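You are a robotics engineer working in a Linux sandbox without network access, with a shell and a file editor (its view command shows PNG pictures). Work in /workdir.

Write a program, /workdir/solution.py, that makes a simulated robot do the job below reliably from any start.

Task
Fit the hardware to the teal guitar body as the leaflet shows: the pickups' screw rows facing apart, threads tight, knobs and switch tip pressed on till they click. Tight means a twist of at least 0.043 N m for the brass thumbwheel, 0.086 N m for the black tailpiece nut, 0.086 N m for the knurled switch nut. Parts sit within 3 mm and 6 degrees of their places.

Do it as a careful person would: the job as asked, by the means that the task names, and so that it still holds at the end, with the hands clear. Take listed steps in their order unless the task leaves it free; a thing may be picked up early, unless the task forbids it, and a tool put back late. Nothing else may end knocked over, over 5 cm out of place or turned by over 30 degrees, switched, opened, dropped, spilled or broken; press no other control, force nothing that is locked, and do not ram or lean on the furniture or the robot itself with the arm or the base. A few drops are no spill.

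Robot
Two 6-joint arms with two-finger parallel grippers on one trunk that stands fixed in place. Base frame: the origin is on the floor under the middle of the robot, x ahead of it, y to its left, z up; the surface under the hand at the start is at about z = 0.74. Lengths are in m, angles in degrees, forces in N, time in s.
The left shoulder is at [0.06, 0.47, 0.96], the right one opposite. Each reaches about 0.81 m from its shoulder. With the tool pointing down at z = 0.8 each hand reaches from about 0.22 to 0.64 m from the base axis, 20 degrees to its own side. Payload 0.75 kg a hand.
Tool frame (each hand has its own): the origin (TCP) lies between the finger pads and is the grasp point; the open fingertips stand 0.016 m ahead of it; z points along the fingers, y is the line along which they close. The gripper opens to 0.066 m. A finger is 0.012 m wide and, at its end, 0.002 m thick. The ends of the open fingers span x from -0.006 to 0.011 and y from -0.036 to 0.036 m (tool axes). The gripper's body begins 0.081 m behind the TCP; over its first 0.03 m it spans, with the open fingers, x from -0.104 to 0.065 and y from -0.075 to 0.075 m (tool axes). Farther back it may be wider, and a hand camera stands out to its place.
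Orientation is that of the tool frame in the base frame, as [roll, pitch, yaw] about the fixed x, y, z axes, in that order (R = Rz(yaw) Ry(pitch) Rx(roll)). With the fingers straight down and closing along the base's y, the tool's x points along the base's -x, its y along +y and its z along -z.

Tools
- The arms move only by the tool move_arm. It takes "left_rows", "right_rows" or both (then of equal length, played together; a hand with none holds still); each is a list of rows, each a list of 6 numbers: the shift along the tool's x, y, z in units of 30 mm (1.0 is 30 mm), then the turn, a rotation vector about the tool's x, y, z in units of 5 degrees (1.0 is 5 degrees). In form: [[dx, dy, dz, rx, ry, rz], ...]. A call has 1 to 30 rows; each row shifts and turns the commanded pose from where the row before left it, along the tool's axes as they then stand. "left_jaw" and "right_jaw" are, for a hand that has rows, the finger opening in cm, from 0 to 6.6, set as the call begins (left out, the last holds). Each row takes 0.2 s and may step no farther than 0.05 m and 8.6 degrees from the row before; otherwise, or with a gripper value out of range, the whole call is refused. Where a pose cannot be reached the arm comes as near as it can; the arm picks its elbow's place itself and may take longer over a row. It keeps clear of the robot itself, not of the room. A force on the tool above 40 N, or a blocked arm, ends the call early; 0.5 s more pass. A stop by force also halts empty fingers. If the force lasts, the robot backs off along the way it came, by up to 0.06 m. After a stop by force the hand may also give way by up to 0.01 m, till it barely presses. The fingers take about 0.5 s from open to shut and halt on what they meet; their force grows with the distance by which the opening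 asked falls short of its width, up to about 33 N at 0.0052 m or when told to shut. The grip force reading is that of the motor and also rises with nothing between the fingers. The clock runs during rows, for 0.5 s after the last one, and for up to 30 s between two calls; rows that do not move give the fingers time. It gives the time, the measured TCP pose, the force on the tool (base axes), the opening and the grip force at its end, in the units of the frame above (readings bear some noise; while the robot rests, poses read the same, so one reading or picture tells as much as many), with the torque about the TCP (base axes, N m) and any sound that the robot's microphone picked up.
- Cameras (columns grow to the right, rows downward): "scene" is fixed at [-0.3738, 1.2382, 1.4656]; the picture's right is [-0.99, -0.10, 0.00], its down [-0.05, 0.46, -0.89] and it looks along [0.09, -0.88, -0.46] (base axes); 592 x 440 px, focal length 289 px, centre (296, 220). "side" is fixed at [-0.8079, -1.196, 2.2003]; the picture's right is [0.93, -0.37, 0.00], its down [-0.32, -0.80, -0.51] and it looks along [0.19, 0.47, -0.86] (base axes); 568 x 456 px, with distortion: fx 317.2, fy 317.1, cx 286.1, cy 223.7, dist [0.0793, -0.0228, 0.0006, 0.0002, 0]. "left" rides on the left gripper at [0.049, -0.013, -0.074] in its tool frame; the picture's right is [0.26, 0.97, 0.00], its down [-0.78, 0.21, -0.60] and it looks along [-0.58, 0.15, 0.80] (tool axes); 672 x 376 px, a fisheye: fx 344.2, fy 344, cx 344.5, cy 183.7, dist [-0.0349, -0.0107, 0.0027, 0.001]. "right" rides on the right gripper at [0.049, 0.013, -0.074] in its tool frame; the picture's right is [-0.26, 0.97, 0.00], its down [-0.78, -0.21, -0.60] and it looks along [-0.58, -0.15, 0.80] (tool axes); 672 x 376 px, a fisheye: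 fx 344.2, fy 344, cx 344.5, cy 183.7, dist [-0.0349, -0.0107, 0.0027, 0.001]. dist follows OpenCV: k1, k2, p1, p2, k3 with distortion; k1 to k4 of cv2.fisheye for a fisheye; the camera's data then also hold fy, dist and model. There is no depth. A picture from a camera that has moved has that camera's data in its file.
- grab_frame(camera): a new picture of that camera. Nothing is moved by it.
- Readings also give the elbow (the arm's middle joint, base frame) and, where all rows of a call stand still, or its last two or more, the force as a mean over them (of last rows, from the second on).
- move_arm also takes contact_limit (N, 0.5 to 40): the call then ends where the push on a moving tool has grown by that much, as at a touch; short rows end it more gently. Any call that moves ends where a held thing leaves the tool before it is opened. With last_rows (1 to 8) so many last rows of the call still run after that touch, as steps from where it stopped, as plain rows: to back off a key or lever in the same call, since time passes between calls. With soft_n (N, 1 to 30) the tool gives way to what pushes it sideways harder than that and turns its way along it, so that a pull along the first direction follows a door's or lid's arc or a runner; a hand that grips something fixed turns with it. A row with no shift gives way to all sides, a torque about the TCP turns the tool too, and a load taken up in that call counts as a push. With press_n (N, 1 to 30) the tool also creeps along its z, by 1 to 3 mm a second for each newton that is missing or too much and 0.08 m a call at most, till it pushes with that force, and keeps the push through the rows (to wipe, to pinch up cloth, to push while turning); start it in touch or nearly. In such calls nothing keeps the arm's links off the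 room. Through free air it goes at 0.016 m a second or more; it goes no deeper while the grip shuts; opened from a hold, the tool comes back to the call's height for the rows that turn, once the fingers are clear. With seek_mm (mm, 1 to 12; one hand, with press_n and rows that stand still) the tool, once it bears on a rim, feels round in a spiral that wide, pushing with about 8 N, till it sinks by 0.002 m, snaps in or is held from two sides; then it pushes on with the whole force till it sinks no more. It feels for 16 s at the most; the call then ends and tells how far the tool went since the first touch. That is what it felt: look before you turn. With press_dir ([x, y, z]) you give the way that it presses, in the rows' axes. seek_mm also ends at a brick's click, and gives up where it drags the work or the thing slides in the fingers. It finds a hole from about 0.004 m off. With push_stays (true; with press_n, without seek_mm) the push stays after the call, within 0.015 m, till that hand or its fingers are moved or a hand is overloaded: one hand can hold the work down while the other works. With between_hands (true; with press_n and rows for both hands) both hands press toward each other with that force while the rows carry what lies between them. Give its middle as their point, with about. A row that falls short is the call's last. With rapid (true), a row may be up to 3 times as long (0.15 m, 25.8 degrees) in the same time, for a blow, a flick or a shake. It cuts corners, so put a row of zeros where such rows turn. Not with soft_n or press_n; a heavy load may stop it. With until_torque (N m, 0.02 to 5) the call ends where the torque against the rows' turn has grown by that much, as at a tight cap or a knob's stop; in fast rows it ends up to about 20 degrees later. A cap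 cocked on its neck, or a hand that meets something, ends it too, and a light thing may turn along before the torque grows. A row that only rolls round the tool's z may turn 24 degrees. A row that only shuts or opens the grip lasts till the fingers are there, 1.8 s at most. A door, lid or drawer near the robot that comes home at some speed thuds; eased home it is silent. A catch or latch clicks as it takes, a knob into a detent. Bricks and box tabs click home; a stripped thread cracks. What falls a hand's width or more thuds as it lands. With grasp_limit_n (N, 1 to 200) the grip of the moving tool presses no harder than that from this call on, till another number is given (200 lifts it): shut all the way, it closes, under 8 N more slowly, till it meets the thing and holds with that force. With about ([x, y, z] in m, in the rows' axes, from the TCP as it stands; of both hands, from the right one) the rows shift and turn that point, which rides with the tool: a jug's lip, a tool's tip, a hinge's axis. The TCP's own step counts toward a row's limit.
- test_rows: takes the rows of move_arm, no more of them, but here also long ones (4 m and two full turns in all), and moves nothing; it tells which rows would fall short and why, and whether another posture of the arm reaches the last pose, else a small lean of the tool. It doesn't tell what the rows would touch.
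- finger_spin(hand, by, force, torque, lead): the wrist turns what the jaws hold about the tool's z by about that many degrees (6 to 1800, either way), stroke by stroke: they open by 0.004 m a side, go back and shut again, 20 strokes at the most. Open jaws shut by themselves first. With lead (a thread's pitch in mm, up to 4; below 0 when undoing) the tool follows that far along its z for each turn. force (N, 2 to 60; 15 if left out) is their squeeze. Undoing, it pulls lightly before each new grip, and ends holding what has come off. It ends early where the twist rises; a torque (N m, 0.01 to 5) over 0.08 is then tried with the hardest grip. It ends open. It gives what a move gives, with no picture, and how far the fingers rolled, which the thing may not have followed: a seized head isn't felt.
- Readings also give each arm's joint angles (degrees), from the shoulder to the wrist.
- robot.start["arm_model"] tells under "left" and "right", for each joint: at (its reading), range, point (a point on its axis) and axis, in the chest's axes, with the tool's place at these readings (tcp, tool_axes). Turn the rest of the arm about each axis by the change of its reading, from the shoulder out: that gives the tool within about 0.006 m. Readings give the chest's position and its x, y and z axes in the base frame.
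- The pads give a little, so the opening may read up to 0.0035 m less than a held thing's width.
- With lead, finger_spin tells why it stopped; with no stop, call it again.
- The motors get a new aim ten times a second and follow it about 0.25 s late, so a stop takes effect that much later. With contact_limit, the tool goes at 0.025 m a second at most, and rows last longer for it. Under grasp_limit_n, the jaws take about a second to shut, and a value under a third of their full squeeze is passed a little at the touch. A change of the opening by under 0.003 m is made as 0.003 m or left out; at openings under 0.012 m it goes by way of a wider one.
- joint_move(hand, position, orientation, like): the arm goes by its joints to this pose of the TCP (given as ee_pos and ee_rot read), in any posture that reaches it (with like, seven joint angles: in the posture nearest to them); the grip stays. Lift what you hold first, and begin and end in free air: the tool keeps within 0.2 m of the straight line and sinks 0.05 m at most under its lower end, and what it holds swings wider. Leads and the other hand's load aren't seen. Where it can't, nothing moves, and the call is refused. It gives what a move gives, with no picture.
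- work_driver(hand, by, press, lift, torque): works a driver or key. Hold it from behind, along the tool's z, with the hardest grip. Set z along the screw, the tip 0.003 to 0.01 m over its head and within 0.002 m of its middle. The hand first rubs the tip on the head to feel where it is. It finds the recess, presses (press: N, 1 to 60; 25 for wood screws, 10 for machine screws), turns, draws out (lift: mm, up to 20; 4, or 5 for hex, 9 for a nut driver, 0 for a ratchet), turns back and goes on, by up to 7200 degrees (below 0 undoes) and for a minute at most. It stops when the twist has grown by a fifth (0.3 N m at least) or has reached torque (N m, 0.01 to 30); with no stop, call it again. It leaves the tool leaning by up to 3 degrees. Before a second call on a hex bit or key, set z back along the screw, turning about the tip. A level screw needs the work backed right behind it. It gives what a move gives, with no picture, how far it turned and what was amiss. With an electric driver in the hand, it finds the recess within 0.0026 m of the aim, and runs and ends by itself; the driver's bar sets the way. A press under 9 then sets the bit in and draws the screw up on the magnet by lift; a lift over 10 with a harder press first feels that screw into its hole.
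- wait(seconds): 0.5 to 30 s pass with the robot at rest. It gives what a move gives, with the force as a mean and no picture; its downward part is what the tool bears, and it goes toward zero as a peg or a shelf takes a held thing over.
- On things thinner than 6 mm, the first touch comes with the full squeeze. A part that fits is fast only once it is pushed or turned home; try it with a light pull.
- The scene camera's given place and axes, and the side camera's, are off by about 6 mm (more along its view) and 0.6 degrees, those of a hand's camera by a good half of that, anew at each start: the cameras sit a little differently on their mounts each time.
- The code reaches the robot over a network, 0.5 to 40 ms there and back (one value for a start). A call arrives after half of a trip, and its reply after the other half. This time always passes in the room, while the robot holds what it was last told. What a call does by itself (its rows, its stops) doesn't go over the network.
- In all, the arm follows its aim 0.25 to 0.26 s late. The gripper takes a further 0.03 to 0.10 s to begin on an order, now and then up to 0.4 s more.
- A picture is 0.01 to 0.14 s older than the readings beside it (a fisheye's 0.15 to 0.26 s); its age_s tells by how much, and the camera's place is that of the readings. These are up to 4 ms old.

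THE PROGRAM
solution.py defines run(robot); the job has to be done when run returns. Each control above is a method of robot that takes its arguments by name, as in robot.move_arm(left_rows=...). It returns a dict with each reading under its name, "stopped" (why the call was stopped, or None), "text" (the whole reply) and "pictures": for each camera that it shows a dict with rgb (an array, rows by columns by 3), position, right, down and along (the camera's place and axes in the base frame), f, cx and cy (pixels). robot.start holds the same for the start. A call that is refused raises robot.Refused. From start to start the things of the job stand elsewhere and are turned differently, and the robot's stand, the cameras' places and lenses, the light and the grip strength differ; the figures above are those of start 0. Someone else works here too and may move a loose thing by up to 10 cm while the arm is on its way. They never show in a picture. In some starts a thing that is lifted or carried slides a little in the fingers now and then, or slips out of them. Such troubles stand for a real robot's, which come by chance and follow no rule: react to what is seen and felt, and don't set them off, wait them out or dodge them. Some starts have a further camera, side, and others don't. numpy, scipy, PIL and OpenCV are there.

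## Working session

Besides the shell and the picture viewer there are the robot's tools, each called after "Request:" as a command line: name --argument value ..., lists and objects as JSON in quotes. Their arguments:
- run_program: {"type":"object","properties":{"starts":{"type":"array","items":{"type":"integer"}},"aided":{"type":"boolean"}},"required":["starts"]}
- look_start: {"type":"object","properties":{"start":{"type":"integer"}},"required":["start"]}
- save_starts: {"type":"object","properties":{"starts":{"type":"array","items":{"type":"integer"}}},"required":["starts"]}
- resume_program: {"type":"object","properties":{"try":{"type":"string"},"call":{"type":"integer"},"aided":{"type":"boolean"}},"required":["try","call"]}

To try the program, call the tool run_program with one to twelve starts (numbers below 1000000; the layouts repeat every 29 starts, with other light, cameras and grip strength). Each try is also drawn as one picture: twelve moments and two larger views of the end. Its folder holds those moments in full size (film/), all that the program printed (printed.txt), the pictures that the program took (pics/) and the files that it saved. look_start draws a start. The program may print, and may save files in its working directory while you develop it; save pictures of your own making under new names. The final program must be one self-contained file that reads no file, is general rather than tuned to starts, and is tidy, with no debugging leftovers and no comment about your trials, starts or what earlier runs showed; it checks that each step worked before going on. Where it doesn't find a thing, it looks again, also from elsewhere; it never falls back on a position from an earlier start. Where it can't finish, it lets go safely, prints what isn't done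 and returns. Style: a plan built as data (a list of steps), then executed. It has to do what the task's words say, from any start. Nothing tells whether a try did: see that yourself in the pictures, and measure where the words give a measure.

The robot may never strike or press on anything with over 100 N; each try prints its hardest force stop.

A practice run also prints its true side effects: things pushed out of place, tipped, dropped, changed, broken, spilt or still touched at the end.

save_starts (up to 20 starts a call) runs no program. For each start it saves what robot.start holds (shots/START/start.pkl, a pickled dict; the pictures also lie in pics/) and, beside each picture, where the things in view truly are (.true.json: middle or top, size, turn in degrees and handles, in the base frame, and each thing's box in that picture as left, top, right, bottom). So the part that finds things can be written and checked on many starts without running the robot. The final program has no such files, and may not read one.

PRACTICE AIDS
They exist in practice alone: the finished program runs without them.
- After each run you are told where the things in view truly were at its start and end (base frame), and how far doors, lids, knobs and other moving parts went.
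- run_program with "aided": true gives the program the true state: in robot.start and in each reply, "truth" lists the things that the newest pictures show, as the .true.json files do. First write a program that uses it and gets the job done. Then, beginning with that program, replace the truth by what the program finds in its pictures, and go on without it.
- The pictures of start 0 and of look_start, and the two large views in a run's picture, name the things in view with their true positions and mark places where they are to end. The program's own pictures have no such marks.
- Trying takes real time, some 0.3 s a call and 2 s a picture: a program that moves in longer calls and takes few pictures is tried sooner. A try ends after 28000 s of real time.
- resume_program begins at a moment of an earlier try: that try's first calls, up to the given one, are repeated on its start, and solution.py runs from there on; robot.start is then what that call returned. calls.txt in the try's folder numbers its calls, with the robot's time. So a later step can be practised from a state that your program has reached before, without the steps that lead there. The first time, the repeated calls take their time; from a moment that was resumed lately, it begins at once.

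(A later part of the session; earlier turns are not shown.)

```bash
cd /workdir; cat dev/src/c_vision.py dev/src/d_body.py
```

```text
# ---------------------------------------------------------------- pictures

def finger_edges(gap):
    """The three straight edges of each fingertip that stand against the background."""
    lines = []
    for side in (-1, 1):
        mirror = np.array([1, side, 1])
        for start, way, first, last in (((8.3, 0.05, 16.0), (-1, -0.01, -0.04), 1.5, 8.5),
                                        ((-1.35, -0.05, 15.6), (-0.37, 0.10, -1), 2, 30),
                                        ((8.3, 1.94, 16.0), (0.21, 0.43, -1), 1.5, 22)):
            points = (start + np.outer(np.linspace(first, last, 14), way) + [0, gap / 2, 0]) * mirror
            sense = side * (1 if way[0] > 0 else -1)
            lines.append(np.c_[points, np.tile(way * mirror * sense, (14, 1))])
    return np.vstack(lines)


def finger_screens(gap):
    """Convex solids that hide what the fingers hide from their camera."""
    tip = [(8.3, 0, 16), (8.3, 2, 16), (-1.4, 0, 16), (-23, 6, -47), (-33, 73, -46), (9, 6, -26), (17, 25, -31)]
    root = [(13, 6, -24), (5, 30, -22), (15, 6, -34), (27, 29, -46), (-7, 12, -60), (22, 26, -68), (-26, 6, -48),
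            (-18, 34, -50), (-20, 10, -76), (-24, 50, -84)]
    return [(np.array(solid) + [0, gap / 2, 0]) * [1, side, 1] for solid in (tip, root) for side in (-1, 1)]


def outline_of(corners, eye, spacing):
    """Points and directions along the silhouette of a convex solid seen from eye."""
    ahead = unit(corners.mean(0) - eye)
    across = unit(np.cross(ahead, np.eye(3)[abs(ahead).argmin()]))
    rays = corners - eye
    flat = rays @ np.c_[across, np.cross(ahead, across)] / np.maximum(rays @ ahead, 1e-3)[:, None]
    order = cv2.convexHull((flat * 1000).astype(np.float32), returnPoints=False)[:, 0]
    order = np.r_[order, order[0]]
    lengths = np.r_[0, np.cumsum(np.linalg.norm(np.diff(flat[order], axis=0), axis=1) + 1e-9)]
    count = int(np.clip(lengths[-1] / spacing, 12, 400))
    along = (np.arange(count) + 0.5) / count * lengths[-1]
    piece = np.searchsorted(lengths, along) - 1
    first, way = corners[order[piece]], np.diff(corners[order], axis=0)[piece]
    share = (along - lengths[piece]) / np.diff(lengths)[piece]
    return np.c_[first + way * share[:, None], unit(way)]


class Picture:
    """A frame of a hand camera, with the pose of the hand that took it."""

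    def __init__(self, arm, frame):
        self.arm, self.joints, self.reading, self.gap = arm, arm.joints, arm.reading, arm.gap
        self.focal = np.array([frame["f"], frame["fy"]])
        self.centre = np.array([frame["cx"], frame["cy"]])
        self.distortion = np.r_[frame["dist"][::-1], 1.0]
        self.rgb = cv2.GaussianBlur(np.asarray(frame["rgb"], np.float32), (0, 0), 0.6)
        self.layers = {}
        self.place()

    def place(self):
        """Takes over the arm's present calibration."""
        self.tool = self.arm.correct(self.joints, self.reading)
        self.camera = self.tool @ self.arm.mount
        rows, columns = np.indices(self.rgb.shape[:2])
        self.hidden = (np.hypot(columns - self.centre[0], rows - self.centre[1]) > 345).astype(np.uint8)
        for solid in finger_screens(self.gap):
            self.cover(self.hidden, apply(self.tool, solid), 2)

    def project(self, points):
        local = (points - self.camera[:3, 3]) @ self.camera[:3, :3]
        radius = np.hypot(local[..., 0], local[..., 1]) + 1e-9
        angle = np.minimum(np.arctan2(radius, local[..., 2]), 1.5)
        scale = angle * np.polyval(self.distortion, angle ** 2) / radius
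        return self.centre + self.focal * local[..., :2] * scale[..., None]

    def cover(self, mask, corners, margin):
        """Paints the silhouette of a convex solid into a mask."""
        polygon = self.project(outline_of(corners, self.camera[:3, 3], 0.012)[:, :3])
        polygon = [np.round(polygon * 8).astype(np.int32)]
        cv2.fillPoly(mask, polygon, 1, shift=3)
        if margin:
            cv2.polylines(mask, polygon, True, 1, 2 * margin, shift=3)

    def screened(self, solids, margin=2):
        """The mask of hidden pixels, with some convex solids added."""
        mask = self.hidden.copy()
        for corners in solids:
            if (unit(corners - self.camera[:3, 3]) @ self.camera[:3, 2]).max() > 0.5:
                self.cover(mask, corners, margin)
        return mask

    def layer(self, name):
        if name not in self.layers:
            self.layers = dict(list(self.layers.items())[-2:])
            self.layers[name] = LOOKS[name](self.rgb * self.arm.tint).astype(np.float32)
            if name == "gold":
                glare = ramp(self.rgb[..., :2].min(2), 225, 245) * ramp(self.rgb[..., 2] / (self.rgb[..., 1] + 1), 0.92, 0.82)
                self.layers[name] = np.maximum(self.layers[name], glare)
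        return self.layers[name]


def sample(image, pixels, outside=0.0):
    pixels = np.asarray(pixels, np.float32)
    return cv2.remap(image, pixels[..., 0], pixels[..., 1], cv2.INTER_LINEAR, borderValue=outside)


def ramp(value, low, high):
    return np.clip((value - low) / (high - low), 0, 1)


def neutral(rgb):
    return ramp((rgb.min(2) + 4) / (rgb.max(2) + 4), 0.6, 0.8)


def golden(rgb):
    red, green, blue = rgb.transpose(2, 0, 1) + 4
    sheen = ramp(abs(green / red - 1), 0.14, 0.08) * ramp(blue / green, 0.85, 0.78) * ramp(green, 100, 140)
    return np.maximum(ramp(blue / green, 0.68, 0.52) * ramp(red, 49, 89), sheen)


# How much each pixel looks like a material; colours are scaled so that the table reads as WOOD.
WOOD = np.array([190.0, 149.0, 105.0])
LOOKS = {
    "finger": lambda rgb: -np.log(rgb.max(2) + 20) / 1.2,
    "bare": lambda rgb: (rgb @ [1, -0.5, -0.5]) / 70,
    "pale": lambda rgb: neutral(rgb) * ramp(rgb.max(2), 50, 95),
    "chrome": lambda rgb: LOOKS["pale"](rgb),
    "black": lambda rgb: np.maximum(ramp(rgb.max(2), 80, 45), neutral(rgb) * ramp(rgb.max(2), 160, 110)),
    "gold": golden,
    "bright": lambda rgb: np.log(rgb.min(2) + 20) / 0.7,
    "mixed": lambda rgb: np.max([LOOKS[name](rgb) for name in ("pale", "black", "gold")], axis=0),
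}
PLAIN = {"any": 0.7, "chrome": 0.7}     # the share of the edges that show on mirroring parts


def find_edges(picture, look, edges, span, hidden):
    """Looks across model edges (world points and directions) for the step from the material to its surroundings.

    Returns which were in view, how clear each step is, its distance in pixels and the pixels per millimetre of each point.
    """
    points = edges[:, :3]
    pixels = picture.project(points)
    slope = (picture.project(points[:, None] + 0.05 * np.eye(3)) - pixels[:, None]) / 0.05
    way = unit(np.einsum("ni,nij->nj", edges[:, 3:6], slope))
    normal = np.c_[way[:, 1], -way[:, 0]]
    steps = np.arange(-span - 3, span + 3.01, 0.5)
    grid = pixels[:, None] + steps[:, None] * normal[:, None]
    covered = sample(hidden, grid, 1) > 0
    if look == "any":
        fall = np.linalg.norm(ndimage.gaussian_filter1d(np.log(sample(picture.rgb, grid) + 20), 2.0, axis=1, order=1), axis=2) * 9
    else:
        fall = -ndimage.gaussian_filter1d(sample(picture.layer(look), grid), 2.0, axis=1, order=1) * 6.5
    fall[ndimage.maximum_filter1d(covered, 7, axis=1)] = 0
    score = np.minimum(fall, 0.7 + 0.1 * fall) * np.exp(-0.5 * (steps / (span + 1)) ** 2)
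    best, each = score[:, 6:-6].argmax(1) + 6, np.arange(len(points))
    clarity = fall[each, best]
    change = ndimage.gaussian_filter1d(sample(picture.rgb, grid), 1.2, axis=1, order=1)
    change = np.einsum("nkc,nc->nk", change, change[each, best])
    for _ in range(3):
        best = best + np.argmax([change[each, best + k] for k in (-1, 0, 1)], axis=0) - 1
    before, peak, after = (change[each, best + k] for k in (-1, 0, 1))
    distance = steps[best] + np.clip(0.25 * (before - after) / np.minimum(before - 2 * peak + after, -1e-9), -0.5, 0.5)
    visible = ~covered[:, len(steps) // 2 - 3:len(steps) // 2 + 4].any(1)
    return visible, clarity, distance, np.einsum("nij,nj->ni", slope, normal)


@dataclass
class Fit:
    pose: np.ndarray
    seen: int
    matched: int
    weight: np.ndarray

    @property
    def quality(self):
        return min(self.matched / max(self.seen, 12), 1)

    @property
    def sound(self):
        return self.matched >= 25 and self.quality >= 0.5 or self.matched >= 14 and self.quality >= 0.7

    @property
    def evidence(self):
        return self.matched - self.seen / 2


def fit(views, guess, doubt, spans=(8, 5, 3, 2, 2), axes=None):
    """Moves a model until its edges lie on those in the pictures; the edges may all stand out a little, as under glare.

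    views lists (picture, mask of hidden pixels, function that gives the edges); doubt is the prior spread along and about axes.
    """
    anchor = guess if axes is None else pose(guess[:3, 3], axes[:3, :3])
    prior, moved, result = np.diag(1 / np.square([*doubt, 0.3])), np.zeros(7), Fit(guess, 0, 0, np.zeros((6, 6)))
    for span in spans:
        frame, rows, gaps, seen = anchor @ nudge(moved[:6]), [np.zeros((0, 7))], [np.zeros(0)], 0
        for picture, hidden, edges_of in views:
            for look, edges in edges_of(result.pose, picture):
                if len(edges):
                    visible, clarity, distance, pull = find_edges(picture, look, edges, span, hidden)
                    good = visible & (clarity > 0.2)
                    pull, lever = pull[good] @ frame[:3, :3], apply(inverse(frame), edges[good, :3])
                    rows.append(np.c_[pull, np.radians(np.cross(lever, pull)), np.ones(len(pull))])
                    gaps.append(distance[good])
                    seen += visible.sum() * PLAIN.get(look, 1)
        rows, gaps, step = np.vstack(rows), np.concatenate(gaps), np.zeros(7)
        for scale in np.geomspace(span / 1.5, max(span / 8, 0.4), 6):
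            trust = 1 / (1 + ((rows @ step - gaps) / scale) ** 2) / max(scale, 0.7) ** 2
            weight = rows.T @ (rows * trust[:, None])
            step = np.linalg.solve(weight + prior + np.diag([0] * 6 + [50 * (span > 3)]), rows.T @ (trust * gaps) - prior @ moved)
        moved[:6] = offset(anchor, frame @ nudge(step[:6]))
        matched = int((abs(rows @ step - gaps) < 1.0).sum())
        result = Fit(anchor @ nudge(moved[:6]) @ inverse(anchor) @ guess, int(seen), matched, weight[:6, :6])
    return result


def carried(where, edges):
    """Points, and the directions that go with them, in the frame in which a pose is given."""
    return np.hstack([apply(where, edges[:, :3]), *(edges[:, k:k + 3] @ where[:3, :3].T for k in range(3, edges.shape[1], 3))])


def measure_mount(arm, pictures):
    """Finds how the camera sits on the hand from where the fingers appear."""
    for picture in pictures:
        picture.place()
    found = []
    for picture in pictures:
        clear = np.zeros_like(picture.hidden)
        edges = finger_edges(picture.gap)
        found.append(fit([(picture, clear, lambda where, _: [("finger", carried(where, edges))])], picture.tool,
                         (3, 3, 3, 0.3, 0.3, 0.3), (26, 22, 14, 8, 5, 3, 2)))
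    good = [offset(picture.tool, f.pose) for picture, f in zip(pictures, found) if f.quality > 0.6]
    if good:
        arm.mount = inverse(nudge(np.median(good, axis=0))) @ arm.mount
    return len(good)


# ---------------------------------------------------------------- the guitar body
# Its frame lies in the top face, x toward the neck, y toward the switch.

TOP = TABLE + 47
BODY_OUTLINE = np.array([
    (-204, 0), (-203, -30), (-198, -62), (-188, -98), (-172, -127), (-150, -147), (-120, -160), (-88, -163), (-55, -157),
    (-25, -143), (0, -130), (25, -118), (52, -113), (80, -118), (110, -126), (135, -127), (160, -122), (178, -110),
    (186, -95), (184, -84), (173, -73), (159, -63), (154, -52), (158, -41), (170, -35), (190, -34), (202, -29), (205, 0),
    (204, 29), (188, 35), (175, 44), (171, 54), (178, 67), (193, 78), (205, 87), (209, 100), (202, 117), (185, 128),
    (160, 131), (135, 128), (110, 121), (82, 111), (55, 106), (28, 111), (0, 125), (-28, 140), (-58, 153), (-88, 158),
    (-118, 154), (-145, 143), (-168, 123), (-185, 97), (-196, 65), (-202, 35)], float)


def rounded(length, width, radius, pieces=6):
    """Corners of a rectangle with rounded corners, counter-clockwise."""
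    corners = []
    for quarter, signs in enumerate(((1, 1), (-1, 1), (-1, -1), (1, -1))):
        angles = np.radians(np.linspace(0, 90, pieces + 1) + 90 * quarter)
        corners.append((np.array([length, width]) / 2 - radius) * signs + radius * np.c_[np.cos(angles), np.sin(angles)])
    return np.vstack(corners)


def disc(diameter):
    angles = np.radians(np.arange(0, 360, 10))
    return diameter / 2 * np.c_[np.cos(angles), np.sin(angles)]


def prism(polygon, low, high):
    return np.vstack([np.c_[polygon, np.full(len(polygon), z)] for z in (low, high)])


def lathe(*profile):
    return np.vstack([np.c_[disc(diameter), np.full(36, z)] for diameter, z in profile])


def rim(polygon, z=0.0, spacing=2.5, hole=False):
    """Edge points, directions and normals around a flat polygon whose material lies inside, or outside for a hole."""
    loop = np.vstack([polygon, polygon[:1]])[::1 if hole else -1]
    lengths = np.r_[0, np.cumsum(np.linalg.norm(np.diff(loop, axis=0), axis=1) + 1e-9)]
    along = np.linspace(0, lengths[-1], max(10, int(lengths[-1] / spacing)), endpoint=False)
    behind, ahead = (np.c_[np.interp(along + d, lengths, loop[:, 0], period=lengths[-1]),
                           np.interp(along + d, lengths, loop[:, 1], period=lengths[-1]), np.full(len(along), z)] for d in (-0.2, 0.2))
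    return np.c_[(behind + ahead) / 2, unit(ahead - behind), np.tile(UP, (len(along), 1))]


ARM_REST = rounded(260, 90, 1) + [-90, 140]
CAVITIES = (shift(-5, 0), shift(88, 0))
POSTS = (shift(-58, 37), shift(-58, -37))
STUDS = (shift(-108, 41), shift(-108, -41))
JACK_HOLE = shift(-168.1, -30)
SLOT = shift(-83.1, -106.05) @ turn(z=8)
SWITCH = shift(150, 94)
STANDOFFS = (shift(54.5, -77.8), shift(130.1, -93.9), shift(112, -62.7))
POCKET = rim(rounded(100, 55.9, 5.6) + [175.05, 0], spacing=4)
NARROW_OPENINGS = [carried(JACK_HOLE, rim(disc(17.5))), carried(SLOT, rim(rounded(139.8, 25.5, 12.75), spacing=4))]
LANDMARKS = NARROW_OPENINGS + [
    *(carried(at, rim(rounded(39.3, 71.3, 2.8), spacing=4)) for at in CAVITIES),
    *(carried(at, rim(disc(12.2), 1.0)) for at in POSTS),
    *(carried(at, rim(disc(14.1), 1.1)) for at in STUDS),
    POCKET[POCKET[:, 0] < 190],
]


def plan_view(picture, image, frame, half, pitch, outside=0.0):
    """The picture laid flat on the xy plane of a frame."""
    x, y = np.meshgrid(*(np.arange(-h, h + 0.1, pitch) for h in half))
    points = apply(frame, np.stack([x, y, 0 * x], -1))
    return sample(image, picture.project(points), outside), np.linalg.norm(points - picture.camera[:3, 3], axis=-1)


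def match_body(picture, guess, slide, turns, heights=(0,)):
    """Rough pose of the body: slides a drawing of its top face over the teal in the picture."""
    pitch, half = 3.0, np.array([225, 180])
    drawing = np.zeros((2 * half[::-1] / pitch + 1).astype(int), np.float32)
    for polygon, value in [(BODY_OUTLINE, 1)] + [(mark[:, :2], 0) for mark in LANDMARKS]:
        cv2.fillPoly(drawing, [np.round((polygon + half) / pitch * 8).astype(np.int32)], value, shift=3)
    drawing = cv2.GaussianBlur(drawing, (0, 0), 0.8) - cv2.GaussianBlur(drawing, (0, 0), 5)
    teal = -np.clip(picture.layer("bare") * 3 + 0.5, -1, 1) * (1 - picture.hidden)
    best = (-np.inf, guess)
    for angle, height in itertools.product(turns, heights):
        frame = guess @ turn(z=angle) @ shift(z=height)
        flat, distance = plan_view(picture, teal, frame, half + slide, pitch)
        flat *= np.minimum(200 / distance, 1.5) ** 2
        _, score, _, cell = cv2.minMaxLoc(cv2.matchTemplate(flat, drawing, cv2.TM_CCORR))
        if score > best[0]:
            best = (score, frame @ shift(*(np.array(cell) * pitch - slide)))
    return best[1]


def body_edges(where, picture):
    edges = carried(where, np.vstack(LANDMARKS))
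    return [("bare", edges[np.linalg.norm(edges[:, :3] - picture.camera[:3, 3], axis=1) < 320])]


def calibrate(sightings, body):
    """Joint offsets of the arms and the body's pose, from where each picture shows the body."""
    arms = list(dict.fromkeys(picture.arm for picture, _, _ in sightings))
    doubt = np.tile([0.8, 0.3, 0.3, 2.5, 2.5, 2.5, 1.5, 1.5, 1.5], len(arms))

    def misfit(x):
        for arm, values in zip(arms, x[3:].reshape(-1, 9)):
            arm.zero, arm.base = values[:6].copy(), values[6:].copy()
        where = shift(x[0], x[1], TOP) @ turn(z=x[2])
        errors = [root @ offset(picture.arm.correct(picture.joints, picture.reading) @ picture.arm.mount @ seen, where)
                  for picture, seen, root in sightings]
        return np.r_[np.concatenate(errors), x[3:] / doubt]

    start = np.r_[body[:2, 3], bearing(body[:2, 0]), np.concatenate([np.r_[arm.zero, arm.base] for arm in arms])]
    x = least_squares(misfit, start, loss="soft_l1", f_scale=2.0, max_nfev=15).x
    errors = misfit(x)[:6 * len(sightings)].reshape(-1, 6)
    return shift(x[0], x[1], TOP) @ turn(z=x[2]), np.sqrt((errors ** 2).mean(1))


def sight_body(picture, guess):
    """The body's pose in the camera's frame, with the weights that go with it; None if it is not clear."""
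    found = fit([(picture, picture.hidden, body_edges)], guess, (12, 12, 12, 4, 4, 4), (14, 10, 6, 4, 3, 2))
    if found.matched < 50 or found.quality < 0.6:
        return None
    relative = inverse(picture.camera) @ found.pose
    hand = inverse(found.pose) @ picture.tool
    jitter = np.eye(6)
    jitter[:3, 3:] = np.radians(np.cross(hand[:3, 3], np.eye(3))).T
    spread = np.linalg.inv(found.weight + 1e-3 * np.eye(6)) + jitter @ np.diag([0.15] * 3 + [0.06] * 3) ** 2 @ jitter.T
    return picture, relative, np.linalg.inv(np.linalg.cholesky(spread))
```

```bash
cd /workdir; cat dev/src/e_parts.py dev/src/f_search.py
```

```text
# ---------------------------------------------------------------- the parts
# A part's frame lies in the middle of its underside; the fingers close along its x.

def softened(polygon, reach):
    share = np.linspace(0, 1, 5)[:, None]
    return np.vstack([b + reach * (unit(a - b) * (1 - share) ** 2 + unit(c - b) * share ** 2)
                      for a, b, c in zip(np.roll(polygon, 1, 0), polygon, np.roll(polygon, -1, 0))])


def bores(diameter, z, centres=((0, 0),)):
    return np.vstack([rim(disc(diameter) + centre, z, 1.2, hole=True) for centre in centres])


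def underside(edges):
    return edges * [1, 1, 1, -1, -1, -1, 1, 1, -1]


def ears(diameter, distance, z):
    arc = rim(disc(diameter), z, 1.2)
    return np.vstack([carried(turn(z=angle) @ shift(y=distance), arc[arc[:, 1] > -3]) for angle in (0, 180)])


@dataclass(eq=False)
class Kind:
    name: str
    colour: str         # the look of the part as a whole
    features: list      # (look, edges) or (look, corners of a convex solid)
    solids: list        # convex solids that make up the part
    width: float        # between the pads
    grip: float         # height of the fingertips over the underside
    period: float = 0   # turn after which it is the same again; 0 if it is round
    holds: tuple = (0,)     # where along y it may be held
    face: np.ndarray = None     # corners of what shows its colour from above, if not its first feature
    hollow: np.ndarray = None   # outline of a wide opening through it
    righted: tuple = None   # for a fallen part: its kind when it has been turned up once, and that kind's frame in this one
    credit: float = 1.0     # less where its edges would fit the standing part too
    pitch: float = 0.0      # of a row of like features along y

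    def __post_init__(self):
        self.face = self.features[0][1][:, :3] if self.face is None else self.face

    def edges(self, where, picture):
        eye = picture.camera[:3, 3]
        shapes = [(look, carried(where, shape)) for look, shape in self.features]
        return [(look, outline_of(shape, eye, 0.008) if shape.shape[1] == 3 else shape[(unit(eye - shape[:, :3]) * shape[:, 6:]).sum(1) > 0.25])
                for look, shape in shapes]

    def fit(self, views, guess, doubt, spans, axes=None):
        """Fits the part to views (picture, mask); a row of screws also matches when a step off, so the next steps are tried too."""
        views = [(*view, self.edges) for view in views]
        best = fit(views, guess, doubt, spans, axes)
        for step in (self.pitch, -self.pitch) if self.pitch else ():
            while (other := fit(views, best.pose @ shift(y=step), doubt, (5, 3, 2), axes)).evidence > best.evidence + 3:
                best = other
        return best

    @property
    def corners(self):
        return np.vstack(self.solids)

    @property
    def height(self):
        return self.corners[:, 2].max()

    @property
    def radius(self):
        return np.hypot(*self.corners[:, :2].T).max()


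RAILS = 8.0     # the height of the strips of wood that the thin parts lie on
SCREWS = [(9.5, 10.4 * k) for k in np.arange(6) - 2.5]
SHAFTS = [(0, 38.0 * k) for k in np.arange(4) - 1.5]
GUARD_OUTLINE = softened(np.array([(-29.5, -63.9), (10.5, -54.4), (22.6, 6.3), (26.4, 56.8), (3.9, 57.4), (-29.5, 44.3)]), 6) + [3, 0]
GUARD_HOLES = [(-2.5, -39.1), (13.6, 36.5)]
SADDLES = np.vstack([rim(rounded(9.5, 8.6, 0.3, 1) + [0, 10.24 * k], 10.5, 2.6, hole=True) for k in np.arange(6) - 2.5])
KNOB_SHAPE = lathe((19, 0), (19, 14), (17, 16.3), (12, 18.2), (3, 19))
TIP_SHAPE = lathe((9.9, 0), (11.4, 5), (11.4, 13.7), (6.6, 17.9))

PICKUP = Kind("pickup", "pale", [("pale", rim(rounded(37.6, 69.6, 3.2), 22.6, 2)), ("bright", bores(5.9, 23.5, SCREWS))],
              [prism(rounded(38, 70, 4), 0, 24)], 38, 15, 360, (0, -10, 10), pitch=10.4)
RING = Kind("pickup ring", "pale", [("bright", rim(rounded(49.4, 81.3, 4.2), 8, 2)), ("bright", rim(rounded(38.8, 70.8, 2), 8, 2, hole=True))],
            [prism(rounded(49.4, 81.3, 4.2), 0, 8)], 49.4, 2.5, 180, (0, -10, 10), hollow=rounded(38.8, 70.8, 2))
BRIDGE = Kind("bridge", "mixed", [("pale", ears(13.4, 37, 10.5)), ("bright", bores(5.1, 10.5, [(0, -37), (0, 37)])),
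                                  ("bright", SADDLES[abs(SADDLES[:, 0]) > 2.5])],
              [prism(rounded(13.6, 87.6, 6.8), 0, 10.5), prism(rounded(6, 62, 1), 10, 14)], 12.6, 3, 180, (0, -10, 10), pitch=10.24)
TAILPIECE = Kind("tailpiece", "pale", [("pale", ears(18.4, 41, 7.5)), ("bright", bores(6.7, 7.5, [(0, -41), (0, 41)]))],
                 [prism(rounded(19, 101, 9.5), 0, 7.5), prism(rounded(17, 61, 1), 7, 14)], 16, 3, 180, (0, -10, 10))
PANEL = Kind("control panel", "pale", [("bright", rim(rounded(34, 158, 17, 12), 18, 3))]
             + [("gold", lathe((5.8, 22), (5.8, 31), (4.8, 31.5)) + [*at, 0]) for at in SHAFTS],
             [prism(rounded(34, 158, 17), 15, 18), prism(rounded(22, 136, 11), 0, 15)]
             + [lathe((10, 18), (6, 31.5)) + [*at, 0] for at in SHAFTS], 34, 13, 180, (0, -19, 19, -38, 38))
JACK = Kind("output jack", "pale", [("pale", rim(disc(30), 16.3, 1.5)), ("pale", rim(disc(14.2), 25.5, 1.2)), ("bright", bores(6.1, 25.5))],
            [lathe((30, 14), (30, 16.3)), lathe((15, 0), (15, 25.5))], 30, 11)
WHEEL = Kind("thumbwheel", "gold", [("gold", lathe((20.4, 3.3), (20.4, 8))), ("any", rim(disc(20.6), 8, 1.5)), ("gold", bores(4.8, 8))],
             [lathe((21, 0), (21, 8))], 20.6, 2.5)
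CAP_NUT = Kind("tailpiece nut", "black", [("black", lathe((17.8, 0), (17.8, 11.5), (13.5, 13.5)))], [lathe((18, 0), (18, 13.5))], 17.8, 5)
KNOB = Kind("knob", "pale", [("chrome", lathe((18.4, 14.5), (17, 16.3), (12, 18.2), (3, 19))), ("any", KNOB_SHAPE)], [KNOB_SHAPE], 19, 5,
            face=lathe((16.6, 14.5), (13, 17.6)))
GUARD = Kind("pickguard", "black", [("black", prism(GUARD_OUTLINE, 0, 3)), ("bright", bores(5.2, 3, GUARD_HOLES))],
             [prism(GUARD_OUTLINE, 0, 3)], 53, -1, 360, (14,))
PLATE = Kind("switch plate", "pale", [("bright", rim(disc(33.7), 2, 1.5)), ("bright", bores(12.9, 2))], [lathe((34, 0), (34, 2))], 33.7, 0, hollow=disc(12.9))
SWITCH_NUT = Kind("switch nut", "pale", [("any", lathe((18.6, 0), (18.6, 7))), ("any", bores(12.2, 7))], [lathe((19, 0), (19, 7))], 18.6, 2,
                  face=lathe((18.2, 7)), hollow=disc(12.2))
TIP = Kind("switch tip", "gold", [("gold", TIP_SHAPE)], [TIP_SHAPE], 11.6, 7)
RAIL = Kind("rail", "bare", [], [prism(rounded(10, 90, 1), 0, RAILS)], 10, 0, 180, face=prism(rounded(10, 90, 1), 0, RAILS))
LEAFLET = Kind("leaflet", "pale", [("pale", rim(rounded(14, 422, 1) + [7, 0]))],
               [prism(rounded(200 - x, 428, 1, 1) + [96 + x / 2, 0], 0, 16 + 1.85 * x) for x in range(0, 150, 10)], 14, 0, 360)


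def resting(frame, corners):
    return raised(frame, -apply(frame, corners)[:, 2].min())


def fallen(kind, frame, features, width, grip, period, righted, credit):
    shapes, solids = [(look, carried(frame, shape)) for look, shape in features], [apply(frame, solid) for solid in kind.solids]
    return Kind(kind.name, kind.colour, shapes, solids, width, grip, period, righted=righted, credit=credit)


def toppled(kind, middle, tilts, features, credit=1.0):
    """The kinds of a round part as it stands and as it lies at some tilts; lying, it is held at the height middle of its axis."""
    kinds, last = [kind], np.eye(4)
    for angle in tilts:
        frame = resting(turn(x=angle) @ shift(z=-middle), kind.corners)
        grip = max(apply(frame, middle * UP)[2] - 4.7, 0.5)
        kinds.append(fallen(kind, frame, features, kind.width, grip, 360 * (angle < 180), (kinds[-1], frame @ inverse(last)), credit))
        last = frame
    return kinds


def rolled(kind, features):
    """The kinds of a long part as it stands and as it lies on its flank; it is righted by setting it on its edge, from where it tips back."""
    frame = resting(turn(y=90) @ shift(z=-kind.height / 2), kind.corners)
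    on_edge = raised(resting(turn(y=42), kind.corners), 1.5)
    return [kind, fallen(kind, frame, features, kind.height, max(kind.width / 2 - 2, 6), 360, (kind, frame @ inverse(on_edge)), 0.7)]


ATTITUDES = {kinds[0]: kinds for kinds in (
    toppled(TIP, 9, (90,), [("gold", TIP_SHAPE), ("any", rim(disc(6.6), 17.9, 1.2)), ("any", underside(rim(disc(9.9), 0, 1.8)))]),
    toppled(KNOB, 8, (90,), [("any", KNOB_SHAPE), ("any", underside(rim(disc(18.6), 0, 2))), ("bright", underside(bores(5.5, 0)))]),
    toppled(CAP_NUT, 8, (88,), CAP_NUT.features),
    toppled(JACK, 15.2, (65, 135, 180), [("any", JACK.solids[0]), ("any", underside(rim(disc(15), 0, 1.5))), ("any", rim(disc(14.2), 25.5, 1.5)),
                                         ("bright", bores(6.1, 25.5))], 0.65),
    rolled(BRIDGE, [("any", prism(rounded(12.6, 87, 5), 0, 10.5)), *(("gold", prism(rounded(5, 7.5, 1) + [0, 10.24 * k], 10.5, 14)) for k in np.arange(6) - 2.5)]),
    rolled(TAILPIECE, [("any", TAILPIECE.solids[0]), ("any", prism(rounded(16, 61, 1), 0, 14))]),
    rolled(PICKUP, [("any", prism(rounded(37.4, 69.4, 3.6), 0, 23.6)), ("bright", bores(5.9, 23.5, SCREWS))]),
)}


@dataclass(eq=False)
class Thing:
    kind: Kind
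    pose: np.ndarray
    aboard: bool = False    # on the guitar body
    started: bool = False   # on its thread or shaft
    turned: float = 0.0     # how far it has been turned on its thread
    firm: int = 0           # in how many strokes running it has met the twist
    escapes: int = 0        # how often the fingers have lost it while turning it
    spins: bool = False     # it turns without getting tight
    clicked: bool = False
    fitted: bool = False
    sure: bool = False      # which way round it lies has been settled from several sides
    held: np.ndarray = None     # its pose in the frame of the tool that holds it
    taken: np.ndarray = None    # the same when the fingers shut
    source: np.ndarray = None   # where it was last picked up, in the body's frame

    @property
    def solids(self):
        return [apply(self.pose, solid) for solid in self.kind.solids]


# ---------------------------------------------------------------- finding parts

def mosaic(views, look, frame, half, pitch):
    """A plan of the xy plane of a frame, from the pictures that see each spot best."""
    total, weights = 0.0, 1e-9
    for picture, hidden in views:
        flat, distance = plan_view(picture, np.dstack([picture.layer(look), 1 - hidden.astype(np.float32)]), frame, half, pitch)
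        weight = (flat[..., 1] > 0.99) * ((picture.camera[2, 3] - frame[2, 3]) / distance) ** 4 * (200 / distance) ** 2 * (distance < 420)
        total, weights = total + weight * flat[..., 0], weights + weight
    return (total / weights).astype(np.float32)


def stencils(kind, angles, pitch):
    """For each turn of a part, weights that add up its face and take away its surroundings."""
    outline = kind.face[:, :2]
    size = 2 * int((np.hypot(*outline.T).max() + 8) / pitch) + 1

    def depth_in(polygon):
        fine = np.zeros((3 * size, 3 * size), np.uint8)
        cv2.fillPoly(fine, [cv2.convexHull(np.round(3 * (polygon / pitch + size // 2) + 1).astype(np.int32))], 1)
        return (ndimage.distance_transform_edt(fine) - ndimage.distance_transform_edt(1 - fine)) * pitch / 3

    depth = depth_in(outline)
    face, band = depth > 0, (depth < -2) & (depth > -6)
    band = band / band.sum() * (1 if kind is LEAFLET else 1.5)
    if kind.hollow is not None:
        depth = depth_in(kind.hollow)
        face, band = face & (depth < 0), 0.7 * band + 0.4 * (depth > 1.5) / (depth > 1.5).sum()
    fine, middle = (9 * (face / face.sum() - band)).astype(np.float32), (1.5 * size - 0.5,) * 2
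    return [cv2.resize(cv2.warpAffine(fine, cv2.getRotationMatrix2D(middle, -angle, 1), fine.shape), (size, size),
                       interpolation=cv2.INTER_AREA) for angle in angles]


def likely_places(views, kind, centre, half, free=None, angles=None, count=7):
    """Where on a level surface, within half of centre, the pictures look most like a part: (score, pose), best first."""
    pitch = np.clip(kind.radius / 16, 1.5, 3)
    frame = shift(*centre) @ shift(z=(kind.face[:, 2].min() + kind.face[:, 2].max()) / 2)
    wide = np.ceil((np.array(half) + min(kind.radius, 90) + 8) / pitch) * pitch
    plan = mosaic(views, kind.colour, frame, wide, pitch)
    if angles is None:
        angles = np.linspace(0, kind.period, int(kind.period * max(kind.radius, 20) / 320), endpoint=False) if kind.period else [0]
    scores = np.array([cv2.filter2D(plan, -1, stencil, borderType=cv2.BORDER_CONSTANT) for stencil in stencils(kind, angles, pitch)])
    spots = np.indices(plan.shape).transpose(1, 2, 0)[..., ::-1] * pitch - wide
    best, found = scores.max(0) * (abs(spots) <= half).all(-1), []
    if free:
        best *= free(spots + centre[:2])
    for _ in range(count):
        _, score, _, (column, row) = cv2.minMaxLoc(best)
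        if score < 0.12:
            break
        found.append((score, shift(*centre) @ shift(*spots[row, column]) @ turn(z=angles[scores[:, row, column].argmax()])))
        cv2.circle(best, (column, row), int(max(kind.width, 0.8 * kind.radius) / pitch), 0, -1)
    return found


def best_view(views, kind, place):
    """The picture that shows most of a part, and largest."""
    def merit(view):
        picture, hidden = view
        clear = 1 - sample(hidden, picture.project(apply(place, kind.corners))[None], 1).mean()
        way = picture.camera[:3, 3] - place[:3, 3]
        return clear ** 3 * way[2] / (way @ way)
    return max(views, key=merit)


def fit_lying(view, kind, guess, spans=(8, 5, 3, 2), sure=False):
    """Fits a part that lies about: either way round if its ends differ, and aslant if it will not fit level."""
    guesses = [guess, guess @ turn(z=180)] if kind.period == 360 and not sure else [guess]
    spin = 6 if kind.period else 0.1
    fits = [kind.fit([view], start, (5, 5, 1, 0.3, 0.3, spin), spans, np.eye(4)) for start in guesses]
    best = fits[-1] if fits[-1].evidence > fits[0].evidence + 1 else fits[0]
    if kind.height < 4 and best.quality < 0.85:
        for angle in range(0, 360, 60):
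            start = raised(best.pose, 5) @ turn(z=angle) @ turn(x=14) @ turn(z=-angle)
            slanted = kind.fit([view], start, (5, 5, 3, 10, 10, spin), (12, 8, 5, 3, 2, 2), np.eye(4))
            if slanted.quality > best.quality + 0.08:
                best = slanted
    return best


def fit_attitude(views, kinds, point):
    """In which of some attitudes a part lies over a point, by several views: (merit, kind, pose)."""
    found = []
    for kind in kinds:
        middle = (kind.corners.min(0) + kind.corners.max(0)) / 2 * [1, 1, 0]
        for angle in np.arange(0, kind.period or 1, 15):
            start = shift(*point) @ turn(z=angle) @ shift(*-middle)
            fits = [kind.fit([view], start, (4, 4, 0.7, 0.3, 0.3, 6 if kind.period else 0.1), (16, 12, 8, 5, 3, 2), np.eye(4)) for view in views]
            best = max(fits, key=lambda each: each.evidence).pose
            merit = kind.credit * sum(each.matched for each in fits) / (sum(each.seen for each in fits) + 20)
            found.append((merit, kind, pose((*best[:2, 3], point[2]), best[:3, :3])))
    return max(found, key=lambda entry: entry[0])


def fit_held(picture, kind, guess):
    """Fits a part that the fingers hold; where it does not fit, it may have slid or swivelled between them."""
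    swivel = 8 if kind.height < 4 else 1.5 if kind.period else 0.4
    views, spin = [(picture, picture.hidden)], 0.6 if kind.period else 0.1
    best = kind.fit(views, guess, (1.5, 0.3, 0.6, 0.3, swivel, spin), (10, 6, 4, 3, 2), picture.tool)
    if best.quality < 0.7:
        pivot = picture.tool @ shift(3, 0, 12)
        for slide, angle in itertools.product((0, -4, 4, -9, 9), (0, -15, 15)):
            start = pivot @ shift(x=slide) @ turn(y=angle) @ inverse(pivot) @ guess
            doubt = (3, 0.5, 3, 1.5, 8, 3) if kind.period else (3, 0.5, 1.5, 0.5, 4 if angle else 0.4, spin)
            slid = kind.fit(views, start, doubt, (16, 10, 6, 4, 3, 2), picture.tool)
            if slid.matched > 1.15 * best.matched + 3 and slid.quality > (0.6 if kind.period or not angle else 0.8):
                best = slid
    return best
```

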